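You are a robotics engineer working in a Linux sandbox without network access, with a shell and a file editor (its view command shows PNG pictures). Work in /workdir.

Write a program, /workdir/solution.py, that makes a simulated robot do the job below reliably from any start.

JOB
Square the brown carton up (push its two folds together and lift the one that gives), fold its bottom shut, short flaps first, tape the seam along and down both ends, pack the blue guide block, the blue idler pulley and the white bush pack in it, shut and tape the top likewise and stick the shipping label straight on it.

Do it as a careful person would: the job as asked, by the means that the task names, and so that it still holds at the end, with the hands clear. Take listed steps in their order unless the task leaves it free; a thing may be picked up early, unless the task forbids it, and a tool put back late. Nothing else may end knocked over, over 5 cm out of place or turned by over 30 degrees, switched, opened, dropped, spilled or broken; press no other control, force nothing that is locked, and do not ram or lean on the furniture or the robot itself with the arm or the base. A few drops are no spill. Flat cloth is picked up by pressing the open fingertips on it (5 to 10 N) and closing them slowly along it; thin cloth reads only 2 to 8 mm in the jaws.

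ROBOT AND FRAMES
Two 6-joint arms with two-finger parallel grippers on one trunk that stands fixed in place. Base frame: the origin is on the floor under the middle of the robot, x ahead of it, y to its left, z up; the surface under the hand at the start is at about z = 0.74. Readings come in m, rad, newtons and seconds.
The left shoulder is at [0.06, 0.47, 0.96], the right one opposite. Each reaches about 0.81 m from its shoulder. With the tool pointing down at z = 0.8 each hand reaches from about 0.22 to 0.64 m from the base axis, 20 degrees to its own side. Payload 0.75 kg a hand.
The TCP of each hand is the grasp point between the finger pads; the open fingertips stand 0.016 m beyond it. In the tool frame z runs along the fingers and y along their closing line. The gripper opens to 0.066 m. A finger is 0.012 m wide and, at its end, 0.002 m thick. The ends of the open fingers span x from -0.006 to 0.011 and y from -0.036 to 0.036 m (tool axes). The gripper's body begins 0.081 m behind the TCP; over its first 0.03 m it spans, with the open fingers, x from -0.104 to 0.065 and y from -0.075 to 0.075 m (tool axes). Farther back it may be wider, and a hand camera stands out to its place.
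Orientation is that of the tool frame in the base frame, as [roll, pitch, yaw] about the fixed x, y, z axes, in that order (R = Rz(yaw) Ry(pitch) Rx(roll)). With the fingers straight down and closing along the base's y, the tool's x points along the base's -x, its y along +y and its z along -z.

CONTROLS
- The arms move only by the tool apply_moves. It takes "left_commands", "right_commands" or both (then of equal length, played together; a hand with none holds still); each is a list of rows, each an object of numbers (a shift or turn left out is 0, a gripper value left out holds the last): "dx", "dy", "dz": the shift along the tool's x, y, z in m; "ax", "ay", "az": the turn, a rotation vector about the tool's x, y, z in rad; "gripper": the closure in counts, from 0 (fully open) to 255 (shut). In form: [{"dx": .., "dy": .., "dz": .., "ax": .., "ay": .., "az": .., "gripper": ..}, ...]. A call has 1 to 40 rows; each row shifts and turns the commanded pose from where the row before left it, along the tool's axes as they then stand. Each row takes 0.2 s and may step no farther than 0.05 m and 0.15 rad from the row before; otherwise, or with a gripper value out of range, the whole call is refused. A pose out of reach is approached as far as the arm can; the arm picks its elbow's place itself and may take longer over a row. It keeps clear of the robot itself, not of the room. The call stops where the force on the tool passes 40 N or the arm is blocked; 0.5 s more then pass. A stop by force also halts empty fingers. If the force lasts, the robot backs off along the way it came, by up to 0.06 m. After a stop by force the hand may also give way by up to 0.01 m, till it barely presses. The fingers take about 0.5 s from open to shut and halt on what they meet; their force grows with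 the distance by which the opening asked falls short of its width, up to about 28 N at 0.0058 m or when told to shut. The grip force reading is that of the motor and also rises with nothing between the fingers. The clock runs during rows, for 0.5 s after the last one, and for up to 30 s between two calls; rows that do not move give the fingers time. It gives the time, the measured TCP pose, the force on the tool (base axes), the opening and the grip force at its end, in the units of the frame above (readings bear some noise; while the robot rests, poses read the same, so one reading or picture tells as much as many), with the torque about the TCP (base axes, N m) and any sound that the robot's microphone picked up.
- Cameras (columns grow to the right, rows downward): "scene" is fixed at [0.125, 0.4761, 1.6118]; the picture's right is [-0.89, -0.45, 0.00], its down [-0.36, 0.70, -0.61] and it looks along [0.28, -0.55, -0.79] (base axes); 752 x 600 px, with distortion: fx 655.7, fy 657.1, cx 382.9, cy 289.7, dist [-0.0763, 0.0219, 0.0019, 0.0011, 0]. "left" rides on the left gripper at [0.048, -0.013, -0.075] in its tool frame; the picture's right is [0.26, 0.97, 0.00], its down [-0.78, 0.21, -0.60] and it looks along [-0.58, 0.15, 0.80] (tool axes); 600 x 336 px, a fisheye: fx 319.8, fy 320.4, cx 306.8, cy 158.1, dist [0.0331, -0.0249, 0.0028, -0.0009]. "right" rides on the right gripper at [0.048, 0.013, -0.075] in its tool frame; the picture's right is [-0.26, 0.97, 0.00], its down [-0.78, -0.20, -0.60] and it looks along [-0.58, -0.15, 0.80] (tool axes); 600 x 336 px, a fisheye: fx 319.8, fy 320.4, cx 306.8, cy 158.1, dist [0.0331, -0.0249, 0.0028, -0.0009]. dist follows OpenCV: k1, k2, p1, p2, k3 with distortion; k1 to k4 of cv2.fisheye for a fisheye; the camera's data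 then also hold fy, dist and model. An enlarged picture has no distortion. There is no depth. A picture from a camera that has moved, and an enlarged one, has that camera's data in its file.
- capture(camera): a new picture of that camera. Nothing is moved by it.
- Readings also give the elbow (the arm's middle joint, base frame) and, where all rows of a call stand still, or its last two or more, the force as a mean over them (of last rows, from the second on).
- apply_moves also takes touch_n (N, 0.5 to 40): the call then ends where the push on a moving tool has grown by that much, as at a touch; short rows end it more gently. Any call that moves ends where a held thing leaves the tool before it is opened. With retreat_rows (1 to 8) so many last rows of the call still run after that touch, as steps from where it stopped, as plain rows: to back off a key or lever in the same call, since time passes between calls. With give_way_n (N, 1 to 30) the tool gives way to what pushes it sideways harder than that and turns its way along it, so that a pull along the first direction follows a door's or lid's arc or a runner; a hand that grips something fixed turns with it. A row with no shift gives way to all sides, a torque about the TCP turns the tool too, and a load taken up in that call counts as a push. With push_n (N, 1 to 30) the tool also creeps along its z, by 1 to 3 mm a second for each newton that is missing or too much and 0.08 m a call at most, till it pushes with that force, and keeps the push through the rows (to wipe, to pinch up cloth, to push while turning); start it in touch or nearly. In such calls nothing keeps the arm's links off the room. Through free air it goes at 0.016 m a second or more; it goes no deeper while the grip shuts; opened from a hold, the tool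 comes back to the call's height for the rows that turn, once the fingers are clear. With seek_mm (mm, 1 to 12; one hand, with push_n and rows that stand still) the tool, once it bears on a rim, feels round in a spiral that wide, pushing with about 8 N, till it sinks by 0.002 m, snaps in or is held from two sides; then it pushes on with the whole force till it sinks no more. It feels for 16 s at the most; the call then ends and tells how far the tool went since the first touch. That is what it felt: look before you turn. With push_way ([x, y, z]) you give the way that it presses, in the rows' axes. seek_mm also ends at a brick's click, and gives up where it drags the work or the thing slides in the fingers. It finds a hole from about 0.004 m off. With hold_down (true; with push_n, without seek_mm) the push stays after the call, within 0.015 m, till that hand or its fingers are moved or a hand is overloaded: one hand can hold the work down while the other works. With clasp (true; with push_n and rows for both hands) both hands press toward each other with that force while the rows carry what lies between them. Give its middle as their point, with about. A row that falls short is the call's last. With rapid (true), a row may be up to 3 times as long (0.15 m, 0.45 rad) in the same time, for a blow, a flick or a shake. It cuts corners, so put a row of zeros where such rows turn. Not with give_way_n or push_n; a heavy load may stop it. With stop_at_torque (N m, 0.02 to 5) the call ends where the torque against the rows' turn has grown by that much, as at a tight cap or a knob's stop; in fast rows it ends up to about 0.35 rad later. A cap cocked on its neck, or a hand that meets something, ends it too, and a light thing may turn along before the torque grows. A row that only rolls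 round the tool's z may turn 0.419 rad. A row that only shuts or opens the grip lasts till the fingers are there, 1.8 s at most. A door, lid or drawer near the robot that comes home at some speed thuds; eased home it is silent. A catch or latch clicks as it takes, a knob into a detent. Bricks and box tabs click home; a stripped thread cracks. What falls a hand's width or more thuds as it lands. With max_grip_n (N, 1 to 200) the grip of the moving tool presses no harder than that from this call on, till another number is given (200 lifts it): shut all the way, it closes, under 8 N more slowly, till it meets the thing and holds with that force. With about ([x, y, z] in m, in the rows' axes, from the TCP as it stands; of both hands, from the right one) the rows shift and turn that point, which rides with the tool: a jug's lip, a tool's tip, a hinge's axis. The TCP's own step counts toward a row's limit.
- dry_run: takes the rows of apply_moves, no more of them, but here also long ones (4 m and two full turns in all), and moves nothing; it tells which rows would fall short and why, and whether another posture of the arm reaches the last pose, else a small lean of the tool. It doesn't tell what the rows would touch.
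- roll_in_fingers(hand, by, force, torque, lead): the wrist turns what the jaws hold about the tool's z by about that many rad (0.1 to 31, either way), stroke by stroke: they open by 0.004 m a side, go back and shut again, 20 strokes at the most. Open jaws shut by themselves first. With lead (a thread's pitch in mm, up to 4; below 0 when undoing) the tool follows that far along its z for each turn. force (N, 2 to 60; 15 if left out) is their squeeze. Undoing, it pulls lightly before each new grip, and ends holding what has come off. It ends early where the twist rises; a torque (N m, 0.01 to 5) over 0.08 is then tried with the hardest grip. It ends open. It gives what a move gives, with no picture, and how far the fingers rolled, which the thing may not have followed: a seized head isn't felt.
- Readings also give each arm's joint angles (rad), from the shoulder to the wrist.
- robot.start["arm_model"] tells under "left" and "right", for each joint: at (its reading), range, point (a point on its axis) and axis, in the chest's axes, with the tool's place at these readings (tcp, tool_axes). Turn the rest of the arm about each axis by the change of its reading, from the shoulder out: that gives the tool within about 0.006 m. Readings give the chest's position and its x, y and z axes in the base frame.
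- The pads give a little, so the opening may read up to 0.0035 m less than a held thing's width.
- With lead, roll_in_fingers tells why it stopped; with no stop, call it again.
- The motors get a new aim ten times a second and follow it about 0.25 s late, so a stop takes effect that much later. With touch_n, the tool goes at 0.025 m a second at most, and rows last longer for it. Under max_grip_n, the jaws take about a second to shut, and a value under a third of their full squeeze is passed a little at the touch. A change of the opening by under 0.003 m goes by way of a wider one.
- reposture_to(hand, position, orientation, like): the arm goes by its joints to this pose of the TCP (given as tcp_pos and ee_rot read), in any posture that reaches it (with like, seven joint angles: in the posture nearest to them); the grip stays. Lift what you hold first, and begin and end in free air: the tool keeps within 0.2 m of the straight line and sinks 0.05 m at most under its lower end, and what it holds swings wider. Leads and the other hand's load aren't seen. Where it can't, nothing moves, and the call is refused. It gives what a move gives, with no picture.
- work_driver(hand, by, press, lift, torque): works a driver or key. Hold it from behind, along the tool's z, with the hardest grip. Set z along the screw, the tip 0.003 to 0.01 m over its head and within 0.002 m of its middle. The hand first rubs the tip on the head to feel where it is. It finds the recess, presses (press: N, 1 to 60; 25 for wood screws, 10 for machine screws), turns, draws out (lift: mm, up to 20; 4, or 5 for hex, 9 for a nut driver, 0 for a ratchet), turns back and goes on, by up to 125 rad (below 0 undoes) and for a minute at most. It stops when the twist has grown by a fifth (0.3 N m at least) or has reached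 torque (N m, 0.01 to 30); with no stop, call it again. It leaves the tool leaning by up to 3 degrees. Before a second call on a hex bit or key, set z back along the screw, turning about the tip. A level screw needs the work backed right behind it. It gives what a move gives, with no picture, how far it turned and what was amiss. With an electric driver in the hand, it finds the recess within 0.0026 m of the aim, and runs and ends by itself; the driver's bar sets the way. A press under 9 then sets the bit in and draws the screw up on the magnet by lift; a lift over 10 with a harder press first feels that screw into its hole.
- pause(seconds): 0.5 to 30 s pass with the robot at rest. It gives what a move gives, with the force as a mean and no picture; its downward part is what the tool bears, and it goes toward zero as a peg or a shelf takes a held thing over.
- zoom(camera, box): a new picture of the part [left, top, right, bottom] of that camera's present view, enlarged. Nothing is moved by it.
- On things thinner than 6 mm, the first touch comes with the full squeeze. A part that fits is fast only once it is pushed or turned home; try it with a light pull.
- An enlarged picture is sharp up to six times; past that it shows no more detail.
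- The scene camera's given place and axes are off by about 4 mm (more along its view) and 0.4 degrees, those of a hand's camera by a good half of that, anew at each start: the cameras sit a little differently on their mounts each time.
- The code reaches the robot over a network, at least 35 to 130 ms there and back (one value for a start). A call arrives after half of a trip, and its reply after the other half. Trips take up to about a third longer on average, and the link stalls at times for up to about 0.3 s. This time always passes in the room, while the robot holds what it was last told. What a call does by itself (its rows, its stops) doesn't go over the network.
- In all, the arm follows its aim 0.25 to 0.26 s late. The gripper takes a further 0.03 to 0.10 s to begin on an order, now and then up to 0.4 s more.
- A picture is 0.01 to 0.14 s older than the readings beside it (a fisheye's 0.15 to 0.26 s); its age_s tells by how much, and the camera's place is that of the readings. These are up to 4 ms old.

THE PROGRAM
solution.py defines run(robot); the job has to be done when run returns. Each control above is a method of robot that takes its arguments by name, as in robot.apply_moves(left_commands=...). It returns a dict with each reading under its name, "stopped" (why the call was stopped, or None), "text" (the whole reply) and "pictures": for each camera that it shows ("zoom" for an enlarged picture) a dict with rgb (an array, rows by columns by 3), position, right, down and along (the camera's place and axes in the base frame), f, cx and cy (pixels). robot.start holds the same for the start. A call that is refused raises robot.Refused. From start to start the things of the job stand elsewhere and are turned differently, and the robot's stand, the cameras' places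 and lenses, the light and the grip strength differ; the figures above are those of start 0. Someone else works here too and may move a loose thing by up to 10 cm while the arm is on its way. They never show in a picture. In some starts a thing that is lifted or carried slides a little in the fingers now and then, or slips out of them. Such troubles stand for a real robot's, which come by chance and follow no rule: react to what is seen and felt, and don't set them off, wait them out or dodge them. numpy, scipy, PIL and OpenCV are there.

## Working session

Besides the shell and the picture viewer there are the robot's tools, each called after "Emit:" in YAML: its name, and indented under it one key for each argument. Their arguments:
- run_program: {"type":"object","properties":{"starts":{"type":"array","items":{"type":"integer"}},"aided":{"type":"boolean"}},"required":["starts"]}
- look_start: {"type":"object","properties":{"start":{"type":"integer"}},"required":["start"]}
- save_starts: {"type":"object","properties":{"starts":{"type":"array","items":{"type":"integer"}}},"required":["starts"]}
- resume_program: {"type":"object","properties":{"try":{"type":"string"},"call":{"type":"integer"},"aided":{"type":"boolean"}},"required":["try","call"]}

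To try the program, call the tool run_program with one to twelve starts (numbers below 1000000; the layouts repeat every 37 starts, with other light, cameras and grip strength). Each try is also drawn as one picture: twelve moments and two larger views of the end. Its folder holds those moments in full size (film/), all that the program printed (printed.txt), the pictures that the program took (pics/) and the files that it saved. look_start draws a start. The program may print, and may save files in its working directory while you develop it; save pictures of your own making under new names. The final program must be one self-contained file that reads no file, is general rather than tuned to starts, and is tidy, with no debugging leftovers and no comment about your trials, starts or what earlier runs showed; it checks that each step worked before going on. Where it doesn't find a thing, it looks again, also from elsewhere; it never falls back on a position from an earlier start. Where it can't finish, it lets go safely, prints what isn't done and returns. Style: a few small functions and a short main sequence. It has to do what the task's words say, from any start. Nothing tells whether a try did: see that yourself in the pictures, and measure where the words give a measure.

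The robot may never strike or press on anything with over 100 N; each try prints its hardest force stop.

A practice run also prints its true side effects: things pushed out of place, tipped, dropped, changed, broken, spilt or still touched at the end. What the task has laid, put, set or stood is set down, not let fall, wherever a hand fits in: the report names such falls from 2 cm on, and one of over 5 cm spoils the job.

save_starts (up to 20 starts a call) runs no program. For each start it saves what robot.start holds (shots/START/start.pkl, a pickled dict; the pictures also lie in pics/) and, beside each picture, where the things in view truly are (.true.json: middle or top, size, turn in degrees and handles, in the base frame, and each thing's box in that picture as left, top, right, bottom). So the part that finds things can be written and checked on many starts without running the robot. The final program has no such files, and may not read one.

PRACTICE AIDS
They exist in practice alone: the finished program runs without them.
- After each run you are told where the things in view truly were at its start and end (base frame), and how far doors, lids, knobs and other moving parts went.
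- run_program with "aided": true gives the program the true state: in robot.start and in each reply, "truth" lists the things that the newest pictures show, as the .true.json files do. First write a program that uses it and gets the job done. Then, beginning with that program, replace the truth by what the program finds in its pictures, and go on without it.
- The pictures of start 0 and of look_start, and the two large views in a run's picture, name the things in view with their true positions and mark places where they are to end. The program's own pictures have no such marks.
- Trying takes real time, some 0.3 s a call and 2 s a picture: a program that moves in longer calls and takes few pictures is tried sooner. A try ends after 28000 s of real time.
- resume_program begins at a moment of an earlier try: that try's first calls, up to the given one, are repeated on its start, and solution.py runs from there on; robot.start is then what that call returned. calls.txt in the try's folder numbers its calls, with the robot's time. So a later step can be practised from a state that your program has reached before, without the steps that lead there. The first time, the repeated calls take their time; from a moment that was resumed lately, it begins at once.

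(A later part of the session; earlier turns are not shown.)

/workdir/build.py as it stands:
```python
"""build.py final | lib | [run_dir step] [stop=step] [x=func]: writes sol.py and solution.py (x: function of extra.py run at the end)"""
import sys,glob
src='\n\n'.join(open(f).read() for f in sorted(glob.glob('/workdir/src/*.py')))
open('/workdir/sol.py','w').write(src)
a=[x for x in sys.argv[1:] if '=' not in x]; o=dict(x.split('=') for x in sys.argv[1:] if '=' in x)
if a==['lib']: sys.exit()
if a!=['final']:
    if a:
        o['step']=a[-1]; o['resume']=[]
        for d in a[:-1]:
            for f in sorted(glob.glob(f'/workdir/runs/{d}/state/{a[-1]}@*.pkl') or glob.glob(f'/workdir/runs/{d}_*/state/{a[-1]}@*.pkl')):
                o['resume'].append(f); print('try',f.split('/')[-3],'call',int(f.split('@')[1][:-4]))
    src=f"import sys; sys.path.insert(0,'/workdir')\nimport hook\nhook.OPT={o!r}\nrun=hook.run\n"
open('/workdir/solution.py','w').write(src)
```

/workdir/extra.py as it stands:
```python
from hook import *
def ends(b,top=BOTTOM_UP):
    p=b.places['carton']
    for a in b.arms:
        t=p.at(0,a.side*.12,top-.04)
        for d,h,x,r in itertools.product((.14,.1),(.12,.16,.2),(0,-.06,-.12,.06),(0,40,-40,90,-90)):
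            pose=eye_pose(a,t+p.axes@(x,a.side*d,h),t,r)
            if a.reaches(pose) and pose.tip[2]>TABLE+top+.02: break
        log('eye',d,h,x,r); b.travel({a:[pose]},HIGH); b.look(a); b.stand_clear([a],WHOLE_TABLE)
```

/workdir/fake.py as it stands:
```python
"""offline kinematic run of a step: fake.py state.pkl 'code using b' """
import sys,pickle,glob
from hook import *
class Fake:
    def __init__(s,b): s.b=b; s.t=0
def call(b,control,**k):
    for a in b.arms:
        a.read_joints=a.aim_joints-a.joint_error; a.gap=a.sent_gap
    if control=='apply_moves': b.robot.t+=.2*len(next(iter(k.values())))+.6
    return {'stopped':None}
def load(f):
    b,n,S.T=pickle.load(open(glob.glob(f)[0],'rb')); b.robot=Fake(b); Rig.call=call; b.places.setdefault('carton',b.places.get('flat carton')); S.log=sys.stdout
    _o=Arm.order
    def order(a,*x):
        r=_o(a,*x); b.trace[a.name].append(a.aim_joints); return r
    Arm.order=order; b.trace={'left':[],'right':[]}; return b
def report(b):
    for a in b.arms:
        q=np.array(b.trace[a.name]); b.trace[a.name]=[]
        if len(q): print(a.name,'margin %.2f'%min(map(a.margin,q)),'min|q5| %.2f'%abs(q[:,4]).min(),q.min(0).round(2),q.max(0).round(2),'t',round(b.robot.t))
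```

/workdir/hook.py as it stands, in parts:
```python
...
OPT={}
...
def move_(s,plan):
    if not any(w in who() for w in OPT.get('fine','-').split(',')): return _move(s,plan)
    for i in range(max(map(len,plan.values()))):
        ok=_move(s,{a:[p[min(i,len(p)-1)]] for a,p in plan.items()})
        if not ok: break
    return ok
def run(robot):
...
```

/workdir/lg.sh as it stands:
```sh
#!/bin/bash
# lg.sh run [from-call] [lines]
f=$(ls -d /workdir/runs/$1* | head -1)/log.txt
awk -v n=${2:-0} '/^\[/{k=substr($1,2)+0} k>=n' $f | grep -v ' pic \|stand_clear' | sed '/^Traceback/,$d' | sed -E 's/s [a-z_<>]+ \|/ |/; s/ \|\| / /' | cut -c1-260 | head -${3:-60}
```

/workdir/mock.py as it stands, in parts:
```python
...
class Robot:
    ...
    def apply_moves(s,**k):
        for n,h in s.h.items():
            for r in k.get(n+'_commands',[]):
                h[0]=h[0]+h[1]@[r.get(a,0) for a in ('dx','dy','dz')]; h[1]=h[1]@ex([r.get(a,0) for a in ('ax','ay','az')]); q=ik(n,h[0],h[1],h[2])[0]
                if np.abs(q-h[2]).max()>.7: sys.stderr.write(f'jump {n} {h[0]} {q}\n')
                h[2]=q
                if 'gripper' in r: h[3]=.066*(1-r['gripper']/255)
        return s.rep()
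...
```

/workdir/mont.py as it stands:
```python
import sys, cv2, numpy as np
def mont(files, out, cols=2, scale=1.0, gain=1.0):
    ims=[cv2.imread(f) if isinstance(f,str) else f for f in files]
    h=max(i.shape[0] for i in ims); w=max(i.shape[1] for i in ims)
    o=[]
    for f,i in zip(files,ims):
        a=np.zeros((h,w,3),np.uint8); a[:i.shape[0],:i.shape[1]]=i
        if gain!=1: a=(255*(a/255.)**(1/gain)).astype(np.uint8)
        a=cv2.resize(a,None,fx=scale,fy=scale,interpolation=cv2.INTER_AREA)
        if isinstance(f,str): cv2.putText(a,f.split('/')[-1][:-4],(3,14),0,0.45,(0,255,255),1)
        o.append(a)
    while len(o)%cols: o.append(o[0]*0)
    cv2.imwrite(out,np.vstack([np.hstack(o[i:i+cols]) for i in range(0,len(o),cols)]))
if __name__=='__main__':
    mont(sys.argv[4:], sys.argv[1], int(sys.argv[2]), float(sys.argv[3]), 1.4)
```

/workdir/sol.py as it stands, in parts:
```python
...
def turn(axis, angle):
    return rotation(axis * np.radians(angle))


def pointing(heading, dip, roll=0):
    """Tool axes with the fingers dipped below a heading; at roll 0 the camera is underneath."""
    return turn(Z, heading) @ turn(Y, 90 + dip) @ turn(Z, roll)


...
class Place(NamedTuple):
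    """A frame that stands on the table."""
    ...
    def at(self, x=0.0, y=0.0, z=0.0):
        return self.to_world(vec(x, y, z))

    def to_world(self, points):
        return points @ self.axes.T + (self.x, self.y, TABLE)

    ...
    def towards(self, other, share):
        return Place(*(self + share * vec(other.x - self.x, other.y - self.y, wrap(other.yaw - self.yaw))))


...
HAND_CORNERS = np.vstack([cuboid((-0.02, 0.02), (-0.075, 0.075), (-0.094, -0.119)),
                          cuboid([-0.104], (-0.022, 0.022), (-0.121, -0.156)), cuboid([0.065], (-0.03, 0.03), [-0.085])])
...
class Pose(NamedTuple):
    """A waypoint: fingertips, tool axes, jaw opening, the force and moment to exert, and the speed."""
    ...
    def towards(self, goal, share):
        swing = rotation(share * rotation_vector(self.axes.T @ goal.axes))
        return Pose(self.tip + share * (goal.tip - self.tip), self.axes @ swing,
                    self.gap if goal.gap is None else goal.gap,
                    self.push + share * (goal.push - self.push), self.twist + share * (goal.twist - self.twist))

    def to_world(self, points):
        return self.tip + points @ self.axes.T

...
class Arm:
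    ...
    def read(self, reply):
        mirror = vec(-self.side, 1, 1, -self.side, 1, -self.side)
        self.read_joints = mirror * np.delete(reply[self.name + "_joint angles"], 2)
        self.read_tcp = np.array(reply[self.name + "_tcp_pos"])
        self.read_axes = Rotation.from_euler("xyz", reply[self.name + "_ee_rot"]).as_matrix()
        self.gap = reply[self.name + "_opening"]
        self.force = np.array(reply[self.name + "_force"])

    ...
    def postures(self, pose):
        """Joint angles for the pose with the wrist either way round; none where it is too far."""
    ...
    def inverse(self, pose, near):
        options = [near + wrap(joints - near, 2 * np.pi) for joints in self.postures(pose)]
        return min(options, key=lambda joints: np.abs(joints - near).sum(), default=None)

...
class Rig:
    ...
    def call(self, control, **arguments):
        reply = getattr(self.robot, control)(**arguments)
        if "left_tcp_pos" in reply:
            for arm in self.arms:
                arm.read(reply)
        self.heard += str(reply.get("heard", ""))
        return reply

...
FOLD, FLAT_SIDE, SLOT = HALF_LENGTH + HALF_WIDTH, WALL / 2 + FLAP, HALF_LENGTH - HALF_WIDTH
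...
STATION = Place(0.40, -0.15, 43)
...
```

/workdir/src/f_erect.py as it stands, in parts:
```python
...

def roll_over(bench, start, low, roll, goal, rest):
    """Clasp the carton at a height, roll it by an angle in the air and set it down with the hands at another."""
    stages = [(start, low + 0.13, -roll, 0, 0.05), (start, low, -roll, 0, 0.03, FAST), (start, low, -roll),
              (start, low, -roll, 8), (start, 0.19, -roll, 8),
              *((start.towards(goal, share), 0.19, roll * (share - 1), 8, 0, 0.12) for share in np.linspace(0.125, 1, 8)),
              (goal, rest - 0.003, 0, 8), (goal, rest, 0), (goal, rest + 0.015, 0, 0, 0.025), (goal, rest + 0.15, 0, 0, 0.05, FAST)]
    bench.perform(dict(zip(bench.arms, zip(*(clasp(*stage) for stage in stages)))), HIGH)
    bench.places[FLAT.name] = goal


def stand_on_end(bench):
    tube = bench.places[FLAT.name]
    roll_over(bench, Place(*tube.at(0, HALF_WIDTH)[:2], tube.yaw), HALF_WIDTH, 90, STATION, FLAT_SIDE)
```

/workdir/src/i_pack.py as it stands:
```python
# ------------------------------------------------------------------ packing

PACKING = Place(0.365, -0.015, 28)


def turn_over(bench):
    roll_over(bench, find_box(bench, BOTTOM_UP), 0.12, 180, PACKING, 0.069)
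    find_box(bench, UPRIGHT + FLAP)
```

```bash
cd /workdir && ./lg.sh 074 0 40
```

```text
===== 8 turn it over
    see carton187 397,-153 y43.0 m0.83 ERR 8,122 y1.0
[230] 525 | l 280,-25,994 e 2,1,4 f -1,4,-0 o60 | r 519,-282,994 e 2,-2,4 f -3,1,1 o0 C 398,-155,876 y42 up-90 p0 w90 bb90 fb90 ft1 lb90 lt1 rb90
[231] 526 | l 296,-39,865 e 4,1,5 f -0,-0,2 o60 | r 505,-267,862 e 3,-1,2 f 1,-0,0 o0 C 398,-155,876 y42 up-90 p0 w90 bb90 fb90 ft1 lb90 lt1 rb90
[232] 528 | l 313,-61,863 e -0,1,3 f -3,6,2 o60 | r 488,-251,860 e 6,-7,0 f 6,-2,-2 o0 C 400,-159,876 y43 up-90 p0 w90 bb90 fb90 ft1 lb90 lt1 rb90
[233] 528 | l 313,-63,863 e 1,-0,3 f -8,12,0 o60 | r 489,-252,861 e 7,-8,1 f 10,-7,1 o0 C 401,-160,877 y43 up-90 p0 w90 bb90 fb90 ft1 lb90 lt1 rb90
[234] 530 | l 313,-62,928 e 0,0,-2 f -6,6,-3 o60 | r 489,-252,929 e 7,-8,-1 f 6,-7,-3 o0 C 402,-159,934 y43 up-90 p4 w90 bb90 fb90 lb90 lt1 rb90
[235] 532 | l 313,-43,932 e 1,-0,2 f -4,3,-2 o60 | r 481,-239,928 e 6,-9,-2 f 9,-6,-2 o0 C 401,-140,936 y39 up-112 p6 w90 bb90 fb90 lb90 lt1 rb90
[236] 534 | l 318,-21,934 e 7,2,4 f -4,6,1 o60 | r 474,-223,928 e 6,-8,-2 f 10,-7,-2 o0 C 400,-120,937 y34 up-136 p6 w90 bb90 fb90 lb89 lt1 rb89
[237] 535 | l 320,0,933 e 10,3,3 f -4,7,-0 o60 | r 466,-208,929 e 5,-8,-1 f 8,-7,-1 o0 C 397,-101,936 y31 up-153 p4 w90 bb90 fb90 lb89 lt1 rb89
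[238] 537 | l 314,17,932 e 5,0,2 f -2,6,-1 o60 | r 459,-191,930 e 6,-6,-0 f 9,-7,-1 o0 C 386,-88,933 y33 up-152 p2 w90 bb90 fb90 lb89 lt1 rb89
[239] 538 | l 310,35,931 e 2,-1,1 f -4,2,-5 o60 | r 451,-174,932 e 5,-4,2 f 8,-5,-1 o0 C 374,-72,932 y35 up-153 p1 w90 bb90 fb90 lb89 lt1 rb89
[240] 540 | l 310,54,933 e 2,-2,3 f -2,3,-3 o60 | r 442,-160,929 e 4,-5,-1 f 8,-5,-2 o0 C 371,-55,936 y34 up-167 p3 w90 bb90 fb90 lb89 lt1 rb89
[241] 542 | l 307,74,933 e 0,-1,3 f -4,6,-3 o60 | r 435,-144,929 e 4,-4,-1 f 8,-6,-2 o0 C 368,-36,938 y31 up170 p5 w90 bb90 fb90 lb89 lt1 rb89
[242] 544 | l 310,95,935 e 3,1,5 f -5,8,-2 o60 | r 427,-129,928 e 4,-4,-2 f 7,-7,-2 o0 C 371,-15,937 y28 up148 p7 w90 bb90 fb90 lb89 lt1 rb89
[243] 548 | l 315,93,814 e 8,-1,8 f -2,7,5 o60 | r 436,-127,814 e 13,-3,8 f 3,-7,4 o0 C 379,-15,839 y29 up136 p-0 w90 bb90 fb90 lb89 lt1 rb89
[244] 549 | l 311,95,812 e 4,0,3 f 1,-2,-3 o60 | r 435,-128,813 e 11,-3,4 f 3,-0,-2 o0 C 377,-13,838 y29 up134 p-0 w90 bb90 fb90 lb89 lt1 rb89
[245] 550 | l 297,115,828 e 2,-1,4 f 1,-2,-3 o60 | r 441,-148,826 e 6,-1,2 f 2,1,-2 o0 C 421,11,792 y28 up90 p-0 w90 bb90 fb90 lb89 lt1 rb89
[246] 553 | l 287,141,963 e 4,2,4 f -0,1,-3 o60 | r 451,-171,960 e 4,-3,1 f 1,0,-2 o0 C 421,11,792 y28 up90 p-0 w90 bb90 fb90 lb89 lt1 rb89
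    see carton190 421,8 y28.5 m0.79 ERR -1,-3 y0.7
DONE 563s call 250 C 421,11,792 y28 up90 p0 w90 lb89 lt1
```

```bash
cd /workdir && python3 mont.py tmp/a.png 3 .75 runs/074*/my/m23[5-9].jpg runs/074*/my/m241.jpg
```

```text
[ WARN:0@0.014] global loadsave.cpp:275 findDecoder imread_('runs/074*/my/m23[5-9].jpg'): can't open/read file: check file path/integrity
[ WARN:0@0.014] global loadsave.cpp:275 findDecoder imread_('runs/074*/my/m241.jpg'): can't open/read file: check file path/integrity
Traceback (most recent call last):
  File "/workdir/mont.py", line 15, in <module>
    mont(sys.argv[4:], sys.argv[1], int(sys.argv[2]), float(sys.argv[3]), 1.4)
    ~~~~^^^^^^^^^^^^^^^^^^^^^^^^^^^^^^^^^^^^^^^^^^^^^^^^^^^^^^^^^^^^^^^^^^^^^^
  File "/workdir/mont.py", line 4, in mont
    h=max(i.shape[0] for i in ims); w=max(i.shape[1] for i in ims)
  File "/workdir/mont.py", line 4, in <genexpr>
    h=max(i.shape[0] for i in ims); w=max(i.shape[1] for i in ims)
          ^^^^^^^
AttributeError: 'NoneType' object has no attribute 'shape'
```

View /workdir/tmp/a.png

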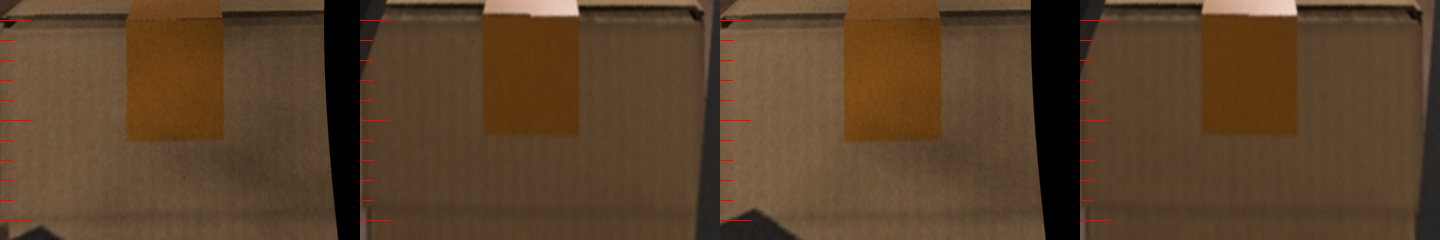

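```bash
cd /workdir && ls runs/074*/film runs/074*/my; python3 mont.py tmp/a.png 3 .7 $(ls runs/074*/film/* | sed -n 3,8p)
```

```text
runs/074_start13/film:
00_391s.png
01_412s.png
02_436s.png
03_436s.png
04_460s.png
05_484s.png
06_509s.png
07_514s.png
08_544s.png
09_544s.png
10_561s.png
11_563s.png

runs/074_start13/my:
228_scene.pkl
228_scene.png
249_scene.pkl
249_scene.png
```

View /workdir/tmp/a.png

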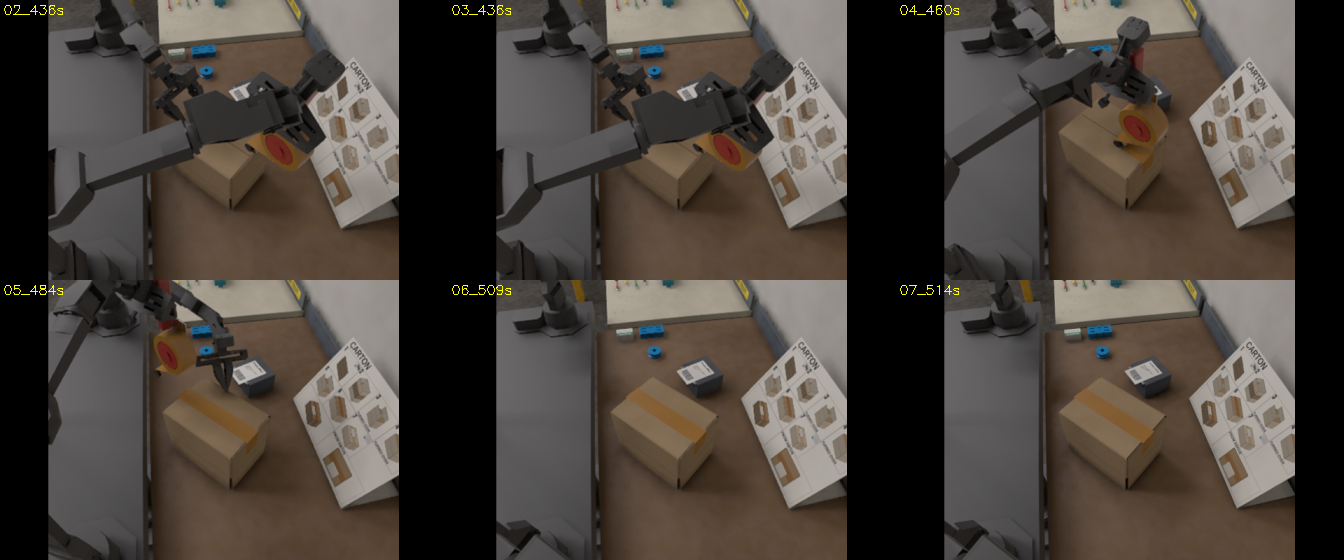

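```bash
cd /workdir && python3 - <<'E'
s=open('/workdir/hook.py').read()
s=s.replace("        if not ok: break\n","        if 'snap' in OPT:\n            for c in OPT['snap'].split(','): s.call('capture',camera=c)\n        if not ok: break\n")
open('/workdir/hook.py','w').write(s)
s=open('/workdir/src/f_erect.py').read()
s=s.replace("def roll_over(bench, start, low, roll, goal, rest):","def roll_over(bench, start, low, roll, goal, rest, squeeze):")
s=s.replace("(start, low, -roll, 8), (start, 0.19, -roll, 8)","(start, low, -roll, squeeze), (start, 0.19, -roll, squeeze)").replace("(share - 1), 8, 0","(share - 1), squeeze, 0").replace("rest - 0.003, 0, 8)","rest - 0.003, 0, squeeze)").replace("STATION, FLAT_SIDE)","STATION, FLAT_SIDE, 8)")
open('/workdir/src/f_erect.py','w').write(s)
s=open('/workdir/src/i_pack.py').read()
s=s.replace("0.069","0.069, 14")
open('/workdir/src/i_pack.py','w').write(s)
E
python3 build.py 073 8 fine=roll_over snap=scene
```

```text
try 073_start13 call 225
```

Emit:
resume_program:
  try: "073_start13"
  call: 225
  aided: true

```text
start 13: the program ran to its end; ended at 547 s after 30 calls; force stops 0; side effects: none; picture: runs/075_start13/film.png
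truly, at the start (base frame, m): brown carton middle [0.354, -0.172, 0.742], turned 7.0 degrees; blue guide block middle [0.335, 0.077, 0.754], turned 50.0 degrees; brown carton inside top [0.359, -0.217, 0.828], turned 7.0 degrees; blue idler pulley middle [0.42, 0.301, 0.753], turned 165.0 degrees; white bush pack middle [0.368, 0.185, 0.755], turned 169.0 degrees; shipping label middle [0.546, 0.1, 0.815], turned -70.0 degrees; brown carton left wall middle [0.319, -0.176, 0.749], turned to 2.0 degrees (shut 90.0, open 0.0); brown carton left bottom flap middle [0.33, -0.266, 0.749], turned to 0.0 degrees (shut 90.0, open 0.0); brown carton front bottom flap middle [0.365, -0.265, 0.742], turned to 0.0 degrees (shut 90.0, open 0.0); brown carton left top flap middle [0.309, -0.087, 0.749], turned to 0.0 degrees (shut 90.0, open 0.0); brown carton front top flap middle [0.343, -0.079, 0.742], turned to 0.0 degrees (shut 90.0, open 0.0); brown carton back wall middle [0.523, -0.152, 0.752], turned to 178.0 degrees (shut 90.0, open 0.0); brown carton back bottom flap middle [0.534, -0.245, 0.752], turned to 0.0 degrees (shut 90.0, open 0.0); brown carton back top flap middle [0.512, -0.059, 0.752], turned to 0.0 degrees (shut 90.0, open 0.0); red tape gun middle [0.413, -0.453, 0.769], turned 17.0 degrees; label feeder middle [0.571, 0.109, 0.777], turned -70.0 degrees
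truly, at the end (base frame, m): brown carton middle [0.431, 0.008, 0.906], turned -64.0 degrees; blue guide block middle [0.424, 0.439, 0.754], turned 90.0 degrees; blue idler pulley middle [0.42, 0.301, 0.753], turned 165.0 degrees; white bush pack middle [0.306, 0.437, 0.755], turned 180.0 degrees; shipping label middle [0.546, 0.1, 0.815], turned -70.0 degrees; brown carton left top flap middle [0.312, 0.082, 1.009], turned to 1.3 degrees (shut 90.0, open 0.0); brown carton right top flap middle [0.417, -0.136, 1.004], turned to 0.1 degrees (shut 90.0, open 0.0); brown carton right wall middle [0.406, -0.14, 0.914], turned to 89.5 degrees (shut 90.0, open 0.0); brown carton left wall middle [0.301, 0.08, 0.92], turned to 89.5 degrees (shut 90.0, open 0.0); brown carton left bottom flap middle [0.315, 0.04, 0.872], turned to 89.9 degrees (shut 90.0, open 0.0); brown carton right bottom flap middle [0.382, -0.102, 0.869], turned to 89.9 degrees (shut 90.0, open 0.0); brown carton back top flap middle [0.288, -0.064, 1.021], turned to 0.2 degrees (shut 90.0, open 0.0); brown carton front top flap middle [0.442, 0.011, 1.0], turned to 1.0 degrees (shut 90.0, open 0.0); brown carton back wall middle [0.276, -0.068, 0.927], turned to 90.5 degrees (shut 90.0, open 0.0); brown carton back bottom flap middle [0.309, -0.051, 0.872], turned to 90.1 degrees (shut 90.0, open 0.0); brown carton front bottom flap middle [0.387, -0.012, 0.861], turned to 90.1 degrees (shut 90.0, open 0.0)
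truly, parts that move: brown carton left wall turns from 90 (shut) to 0 (open) degrees: 2 at the start, 2 to 89.6 on the way, 89.5 at the end; brown carton left bottom flap turns from 90 (shut) to 0 (open) degrees: 0 at the start, 0 to 90 on the way, 89.9 at the end; brown carton front bottom flap turns from 90 (shut) to 0 (open) degrees: 0 at the start, 0 to 90.2 on the way, 90.1 at the end; brown carton left top flap turns from 90 (shut) to 0 (open) degrees: 0 at the start, 0 to 1.3 on the way, 1.3 at the end; brown carton front top flap turns from 90 (shut) to 0 (open) degrees: 0 at the start, 0 to 1.6 on the way, 1 at the end; brown carton back wall turns from 90 (shut) to 0 (open) degrees: 178 at the start, 90.5 to 178 on the way, 90.5 at the end; brown carton back bottom flap turns from 90 (shut) to 0 (open) degrees: 0 at the start, 0 to 90.3 on the way, 90.1 at the end; brown carton back top flap turns from 90 (shut) to 0 (open) degrees: 0 at the start, 0 to 0.2 on the way, 0.2 at the end
  ! call 253 roll_over<turn_over  {'left hand out of reach, approached as far as the arm can': "row 8 (row 8: the arm can't take that pose from this posture; short by 0.005 m and 0.035 rad)"}
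  ! call 255 stand_clear<find_box stopped in row 4 (right hand): the arm was blocked (hand on something outside); the commanded pose is now the measured one {}
FAILED step 8 call 255 547s: an arm was stopped on its way C 357,-29,938 y26 up86 p1 w90 bb90 ft1 lb89 rb89
```

```bash
cd /workdir && ./lg.sh 075 233 17 | sed 's/ w90.*//'; python3 mont.py tmp/a.png 3 .7 $(ls runs/075*/my/*scene.png | sed -n '6p;8,10p;12p;14p')
```

```text
[233] 528 | l 313,-62,863 e 0,1,3 f -2,7,1 o60 | r 488,-250,860 e 6,-6,-0 f 6,-2,-2 o0 C 401,-159,876 y42 up-90 p-0
[235] 529 | l 313,-64,864 e 0,-1,4 f -12,14,2 o60 | r 489,-251,860 e 7,-7,-0 f 14,-12,-0 o0 C 402,-160,877 y43 up-90 p0
[237] 531 | l 314,-63,931 e 1,-0,1 f -9,10,-2 o60 | r 489,-252,927 e 7,-8,-3 f 10,-10,-3 o0 C 403,-160,938 y43 up-90 p3
[239] 533 | l 316,-43,937 e 4,-0,7 f -7,6,-1 o60 | r 481,-240,926 e 6,-11,-4 f 14,-11,-2 o0 C 404,-141,940 y39 up-112 p6
[241] 534 | l 322,-21,938 e 11,2,8 f -7,10,2 o60 | r 474,-225,927 e 6,-10,-3 f 12,-12,-2 o0 C 404,-120,940 y34 up-135 p6
[243] 536 | l 324,1,934 e 14,4,4 f -6,11,1 o60 | r 466,-208,929 e 5,-8,-1 f 10,-12,-2 o0 C 403,-99,938 y31 up-158 p4
[245] 538 | l 318,18,932 e 9,1,2 f -6,10,0 o60 | r 460,-192,931 e 7,-7,1 f 11,-11,-0 o0 C 398,-81,936 y30 up-180 p1
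[247] 540 | l 310,34,930 e 1,-3,0 f -5,7,-6 o60 | r 451,-174,933 e 6,-4,3 f 12,-9,-0 o0 C 391,-63,933 y30 up158 p-1
[249] 542 | l 307,52,933 e -0,-4,3 f -6,8,-4 o60 | r 444,-160,931 e 6,-5,1 f 10,-9,-1 o0 C 385,-47,930 y29 up136 p-1
[251] 544 | l 306,72,934 e -1,-3,4 f -7,10,-4 o60 | r 436,-145,929 e 5,-5,-1 f 11,-9,-2 o0 C 380,-30,926 y28 up113 p-1
  ! call 253 roll_over<turn_over  {'left hand out of reach, approached as far as the arm can': "row 8 (row 8: the arm can't take that pose from this posture; short by 0.005 m and 0.035 rad)"}
[253] 546 | l 309,85,940 e 0,0,0 f -7,11,-1 o60 | r 432,-136,927 e 0,0,0 f 11,-12,-4 o0 C 377,-21,927 y28 up95 p0
FAILED step 8 call 255 547s: an arm was stopped on its way C 357,-29,938 y26 up86 p1
```

View /workdir/tmp/a.png

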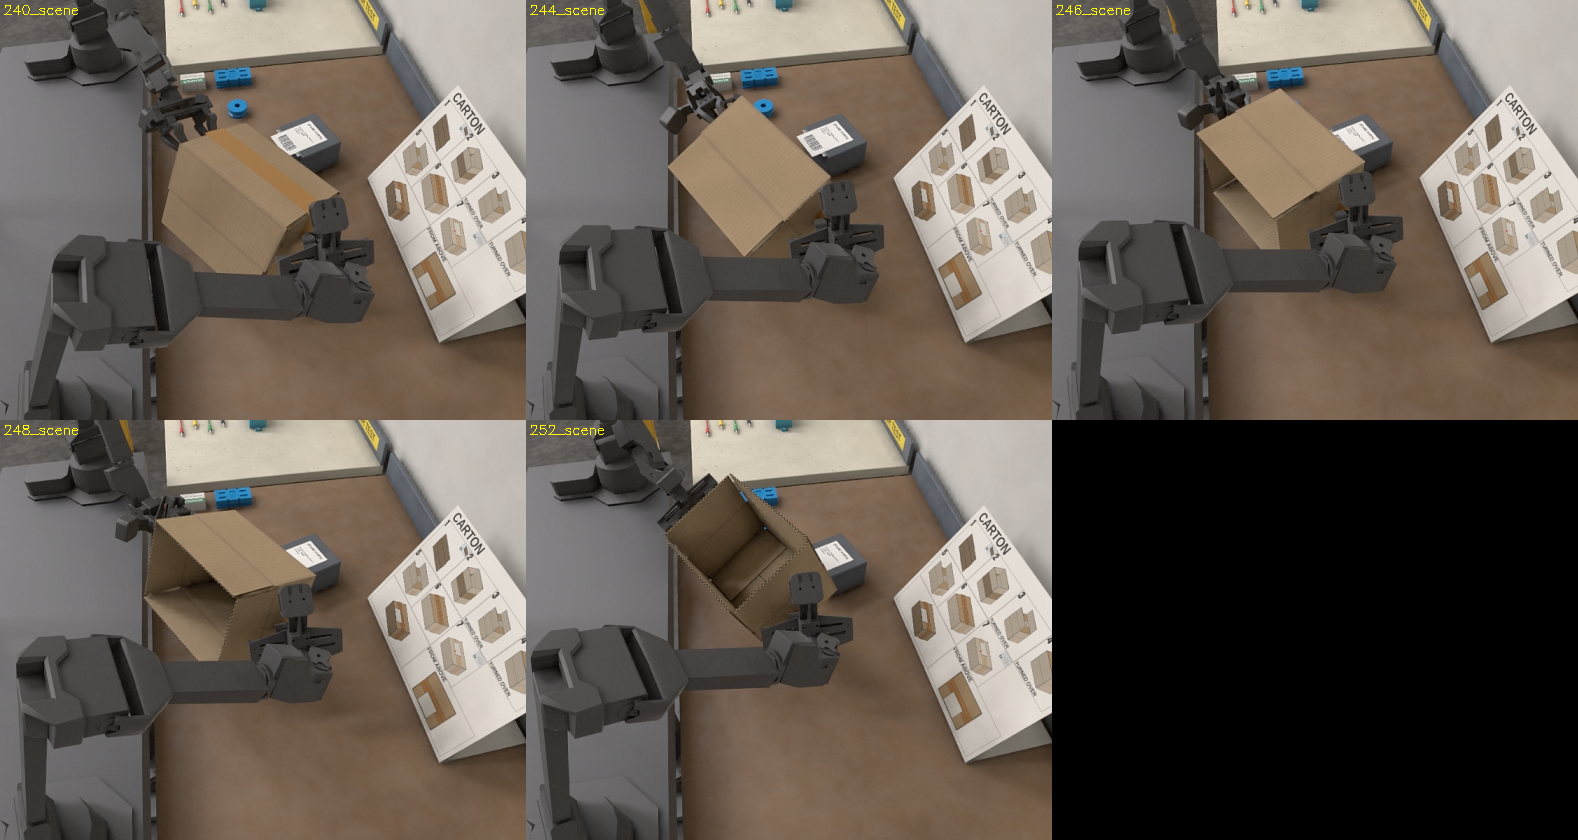

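```bash
cd /workdir && cat > tmp/lean.py <<'E'
import sys; sys.path.insert(0,'/workdir')
from fake import *
import sol
b=load('runs/073_start13/state/8@*'); a=b.left
def cl(L,place,height,roll,apart=0):
    along, lean = place.axes @ Y, np.interp(roll, (-180, -90, 0), (L[0],L[1](place.yaw),L[2]))
    return Pose(place.at(z=height)+(.124+apart)*along, place.axes @ turn(Y, roll) @ pointing(-90, lean))
def test(L,start,low,roll,goal,rest):
    h=.19 if roll else low
    st=[(start,low+.13,-roll,.05),(start,low,-roll,.025),(start,low,-roll),(start,h,-roll),*((start.towards(goal,s),h,roll*(s-1)) for s in np.linspace(.05,1,20)),(goal,rest,0),(goal,rest+.015,0,.025),(goal,rest+.15,0,.05)]
    P=[cl(L,*s) for s in st]; c=np.vstack([p.to_world(HAND_CORNERS) for p in P]); out=[]
    for q in a.postures(P[0]):
        Q=[q]
        for p in P[1:]: Q.append(a.inverse(p,Q[-1]))
        Q=np.array(Q); out.append((round(min(map(a.margin,Q)),2),abs(Q[:,4]).min().round(2)))
    return '%s x%.3f z%.3f'%(list(map(float,max(out))),c[c[:,2]<.86,0].min(initial=1),c[:,2].min())
for n,L in dict(old=(-45,lambda y:2-min(y,15),45),a=(-10,lambda y:2-min(y,15),22),b=(-10,lambda y:0,22),c=(-15,lambda y:2-min(y,5),30),d=(-15,lambda y:0,15)).items():
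    print(n,'turn',test(L,STATION,.12,180,Place(.375,-.015,28),.069),'back',test(L,Place(.375,-.015,28),.075,0,STATION,.075))
    print('    ',*[test(L,Place(x,y,w),.085,90,STATION,FLAT_SIDE) for x,y,w in ((.37,-.19,0),(.35,-.17,8),(.39,-.21,-8))])
E
python3 tmp/lean.py
```

```text
old turn [0.6, 0.05] x0.229 z0.823 back [0.6, 0.16] x0.204 z0.829
     [0.24, 0.36] x0.261 z0.750 [0.3, 0.36] x0.220 z0.750 [0.16, 0.36] x0.298 z0.750
a turn [-0.6, 0.51] x0.165 z0.779 back [0.51, 0.53] x0.163 z0.787
     [0.24, 0.47] x0.223 z0.750 [0.3, 0.47] x0.220 z0.750 [0.16, 0.47] x0.223 z0.750
b turn [-0.6, 0.51] x0.165 z0.779 back [0.51, 0.53] x0.163 z0.787
     [0.23, 0.47] x0.223 z0.750 [0.32, 0.47] x0.205 z0.750 [0.09, 0.47] x0.223 z0.750
c turn [-0.94, 0.27] x0.161 z0.791 back [0.56, 0.32] x0.181 z0.801
     [0.24, 0.38] x0.261 z0.750 [0.31, 0.38] x0.212 z0.750 [0.16, 0.38] x0.298 z0.750
d turn [-0.49, 0.64] x0.161 z0.768 back [0.45, 0.68] x0.162 z0.774
     [0.23, 0.58] x0.209 z0.750 [0.32, 0.58] x0.205 z0.750 [0.09, 0.58] x0.209 z0.750
```

```bash
cd /workdir && cat > tmp/lean.py <<'E'
import sys; sys.path.insert(0,'/workdir')
from fake import *
b=load('runs/073_start13/state/8@*'); a=b.left
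def cl(place,height,roll,lean,apart=0):
    return Pose(place.at(z=height)+(.124+apart)*place.axes @ Y, place.axes @ turn(Y, roll) @ pointing(-90, lean))
def test(start,low,r0,l0,goal,rest,r1,l1):
    h=.19 if r0!=r1 else low
    st=[(start,low+.13,r0,l0,.05),(start,low+.015,r0,l0,.025),(start,low,r0,l0),*((start.towards(goal,s),h,r0+(r1-r0)*s,l0+(l1-l0)*s) for s in np.linspace(0,1,12)),(goal,rest,r1,l1),(goal,rest+.015,r1,l1,.025),(goal,rest+.15,r1,l1,.05)]
    P=[cl(*s) for s in st]; c=np.vstack([p.to_world(HAND_CORNERS) for p in P]); out=[]
    for q in a.postures(P[0]):
        Q=[q]
        for p in P[1:]: Q.append(a.inverse(p,Q[-1]))
        Q=np.array(Q); out.append((min(map(a.margin,Q)),abs(Q[:,4]).min()))
    v=vec(*max(out),(c[c[:,2]<.86,0].min(initial=1)-.18)*15,(c[:,2].min()-.74)*15)
    return round(v.min(),2),list(map(float,v.round(2)))
G=Place(.37,-.015,28)
R=[(*test(STATION,.12,r1-d,l0,G,.069,r1,l1),d,r1,l0,l1) for d in (180,-180) for r1 in (-60,-40,-20,0,20,40,60,140,160,180,200,220) for l0 in (-40,-25,-10,5,20,40) for l1 in (-40,-30,25,35,42)]
for r in sorted(R)[::-1][:7]: print(*r)
R=[(*test(G,.075,r1,l1,STATION,.075,r1,l0),r1,l1,l0) for r1 in range(-60,240,20) for l0 in (-40,-25,10,20,30,40) for l1 in (-40,-30,25,35,42)]
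for r in sorted(R)[::-1][:5]: print(*r)
E
python3 tmp/lean.py
```

```text
0.44 [0.44, 0.48, 0.44, 0.8] -180 220 20 -40
0.31 [0.46, 0.47, 0.31, 0.84] -180 200 5 -40
0.3 [0.55, 0.45, 0.3, 0.9] -180 200 20 -40
0.25 [0.52, 0.53, 0.25, 0.42] 180 60 -40 42
0.25 [0.49, 0.53, 0.25, 0.34] 180 60 -40 35
0.22 [0.61, 0.22, 0.32, 0.84] 180 40 -40 42
0.22 [0.57, 0.22, 0.32, 0.69] 180 40 -40 35
0.48 [0.48, 0.58, 0.56, 0.49] 60 42 40
0.43 [0.48, 0.58, 0.56, 0.43] 60 35 40
0.37 [0.46, 0.59, 0.39, 0.37] 60 42 30
0.37 [0.46, 0.59, 0.39, 0.37] 60 35 30
0.32 [0.54, 0.32, 0.34, 0.68] 40 42 30
```

```bash
cd /workdir && tail -4 runs/075*/calls.txt | cut -c1-300; grep -h -r "out of reach" runs/0[0-4]*/printed.txt | cut -c1-420 | sort | uniq | head -8; grep -h -r -i "commanded" runs/*/printed.txt | sed -E 's/[0-9.]+/N/g' | cut -c1-250 | sed 's/.*stopped in/stopped in/' | sort | uniq -c | sort -rn | head
```

```text
252 543.6 s capture
253 545.8 s apply_moves
254 545.9 s capture
255 547.3 s apply_moves
    if any('out of reach' in a for a in ex_): raise Exception('reach')
  ! call 10 None {'right hand out of reach, approached as far as the arm can': 'row 7 (row 7: joint 6 at its end (1 is at the shoulder); short by 0.001 m and 0.105 rad)'}
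  ! call 100 None {'left hand out of reach, approached as far as the arm can': 'row 2 (row 2: the arm is stretched; short by 0.012 m and 0.0 rad)'}
  ! call 101 None {'right hand out of reach, approached as far as the arm can': 'row 1 (row 1: the arm is stretched; short by 0.031 m and 0.0 rad)'}
  ! call 105 None {'right hand out of reach, approached as far as the arm can': 'row 3 (row 3: the arm is stretched; short by 0.04 m and 0.0 rad)'}
  ! call 121 None {'left hand out of reach, approached as far as the arm can': "row 3 (row 3: the arm can't take that pose from this posture; short by 0.005 m and 0.035 rad)"}
  ! call 14 None {'right hand out of reach, approached as far as the arm can': 'row 1 (row 1: joint 6 at its end (1 is at the shoulder); short by 0.001 m and 0.105 rad)'}
  ! call 27 None {'right hand out of reach, approached as far as the arm can': "row 5 (row 5: the arm would meet the robot's body; short by 0.006 m and 0.0 rad)"}
      8 stopped in row N (right hand): the held thing left the tool; the commanded pose is now the measured one {}
      5 stopped in row N (right hand): the force on the tool passed its limit at N N (the readings are from after the stop); the commanded pose is now the measured one {}
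      5 stopped in row N (right hand): the arm was blocked; the commanded pose is now the measured one {}
      3 stopped in row N (left hand): the arm was blocked (hand on something outside); the commanded pose is now the measured one {}
      2 stopped in row N (right hand): the force on the tool passed its limit at N N (the readings are from after the stop); the commanded pose is now the measured one {'stops so far': 'N, the hardest at N N'}
      2 stopped in row N (right hand): the arm was blocked (hand on something outside); the commanded pose is now the measured one {}
      2 stopped in row N (left hand): the arm was blocked; the commanded pose is now the measured one {}
```

```bash
cd /workdir && cat > solution.py <<'E'
import numpy as np
def run(robot):
    def show(t,r): print(t,np.round(r['left_tcp_pos'],4),np.round(r['right_tcp_pos'],4),np.round(r['right_ee_rot'],3),r['stopped'],[v for k,v in r.items() if 'reach' in k])
    z=[{'dx':0.0}]*3
    robot.apply_moves(left_commands=[{'dy':.02},{'dy':-.02}],right_commands=[{'dx':-.045},{'dx':.045}])
    show('start',robot.apply_moves(left_commands=z,right_commands=z))
    r=robot.apply_moves(left_commands=[{'dy':.02}]*10,right_commands=[{'dx':-.049}]*10); show('far',r)
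    print([l for l in r['text'].splitlines() if 'reach' in l or 'row' in l or 'command' in l])
    k=int([v for k,v in r.items() if 'reach' in k][0].split()[1])
    show('still',robot.apply_moves(left_commands=z,right_commands=z))
    robot.apply_moves(left_commands=[{'dy':-.02}]*k,right_commands=[{'dx':.049}]*k)
    show('back',robot.apply_moves(left_commands=z,right_commands=z))
E
```

```text
(no output)
```

Emit:
run_program:
  starts: [0]

```text
start 0: the program ran to its end; ended at 8 s after 6 calls; force stops 0; side effects: none; picture: runs/076_start0/film.png
truly, at the start (base frame, m): brown carton middle [0.42, -0.065, 0.742], turned -90.0 degrees; blue guide block middle [0.428, 0.128, 0.754], turned 54.0 degrees; brown carton inside top [0.375, -0.065, 0.828], turned -90.0 degrees; blue idler pulley middle [0.288, 0.258, 0.753], turned -99.0 degrees; white bush pack middle [0.464, 0.295, 0.755], turned 99.0 degrees; shipping label middle [0.535, 0.17, 0.815], turned -90.0 degrees; brown carton front bottom flap middle [0.326, -0.065, 0.742], turned to 0.0 degrees (shut 90.0, open 0.0); brown carton left bottom flap middle [0.33, -0.03, 0.749], turned to 0.0 degrees (shut 90.0, open 0.0); brown carton back bottom flap middle [0.326, -0.235, 0.752], turned to 0.0 degrees (shut 90.0, open 0.0); label feeder middle [0.561, 0.17, 0.777], turned -90.0 degrees; brown carton left wall middle [0.42, -0.03, 0.749], turned to 2.0 degrees (shut 90.0, open 0.0); brown carton back wall middle [0.42, -0.235, 0.752], turned to 178.0 degrees (shut 90.0, open 0.0); brown carton front top flap middle [0.514, -0.065, 0.742], turned to 0.0 degrees (shut 90.0, open 0.0); brown carton left top flap middle [0.51, -0.03, 0.749], turned to 0.0 degrees (shut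 90.0, open 0.0); brown carton back top flap middle [0.514, -0.235, 0.752], turned to 0.0 degrees (shut 90.0, open 0.0); red tape gun middle [0.434, -0.486, 0.769], turned 10.0 degrees
truly, at the end (base frame, m): brown carton middle [0.42, -0.065, 0.742], turned -90.0 degrees; blue guide block middle [0.428, 0.128, 0.754], turned 54.0 degrees; brown carton inside top [0.375, -0.065, 0.828], turned -90.0 degrees; blue idler pulley middle [0.288, 0.258, 0.753], turned -99.0 degrees; white bush pack middle [0.464, 0.295, 0.755], turned 99.0 degrees; shipping label middle [0.535, 0.17, 0.815], turned -90.0 degrees; brown carton front bottom flap middle [0.326, -0.065, 0.742], turned to 0.0 degrees (shut 90.0, open 0.0); brown carton left bottom flap middle [0.33, -0.03, 0.749], turned to 0.0 degrees (shut 90.0, open 0.0); brown carton back bottom flap middle [0.326, -0.235, 0.752], turned to 0.0 degrees (shut 90.0, open 0.0); label feeder middle [0.561, 0.17, 0.777], turned -90.0 degrees; brown carton left wall middle [0.42, -0.03, 0.749], turned to 2.0 degrees (shut 90.0, open 0.0); brown carton back wall middle [0.42, -0.235, 0.752], turned to 178.0 degrees (shut 90.0, open 0.0); brown carton front top flap middle [0.514, -0.065, 0.742], turned to 0.0 degrees (shut 90.0, open 0.0); brown carton left top flap middle [0.51, -0.03, 0.749], turned to 0.0 degrees (shut 90.0, open 0.0); brown carton back top flap middle [0.514, -0.235, 0.752], turned to 0.0 degrees (shut 90.0, open 0.0); red tape gun middle [0.434, -0.486, 0.769], turned 10.0 degrees
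truly, parts that move: brown carton front bottom flap turns from 90 (shut) to 0 (open) degrees: 0 at the start, 0 to 0 on the way, 0 at the end; brown carton left bottom flap turns from 90 (shut) to 0 (open) degrees: 0 at the start, 0 to 0 on the way, 0 at the end; brown carton back bottom flap turns from 90 (shut) to 0 (open) degrees: 0 at the start, 0 to 0 on the way, 0 at the end; brown carton left wall turns from 90 (shut) to 0 (open) degrees: 2 at the start, 2 to 2 on the way, 2 at the end; brown carton back wall turns from 90 (shut) to 0 (open) degrees: 178 at the start, 178 to 178 on the way, 178 at the end; brown carton front top flap turns from 90 (shut) to 0 (open) degrees: 0 at the start, 0 to 0 on the way, 0 at the end; brown carton left top flap turns from 90 (shut) to 0 (open) degrees: 0 at the start, 0 to 0 on the way, 0 at the end; brown carton back top flap turns from 90 (shut) to 0 (open) degrees: 0 at the start, 0 to 0 on the way, 0 at the end
start [0.4318 0.2748 0.9942] [ 0.3302 -0.1233  0.9898] [-3.119 -0.021 -3.133] None []
far [0.4333 0.3534 0.9908] [ 0.4937 -0.1247  0.9901] [-3.126 -0.024  3.141] None ['row 4 (row 4: the arm is stretched; short by 0.033 m and 0.0 rad)']
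['right hand out of reach, approached as far as the arm can: row 4 (row 4: the arm is stretched; short by 0.033 m and 0.0 rad)']
still [0.4332 0.3534 0.9908] [ 0.4944 -0.1242  0.9925] [-3.131 -0.019  3.141] None []
back [0.4314 0.2755 0.9957] [ 0.2966 -0.1219  0.989 ] [-3.119 -0.018 -3.133] None []
```

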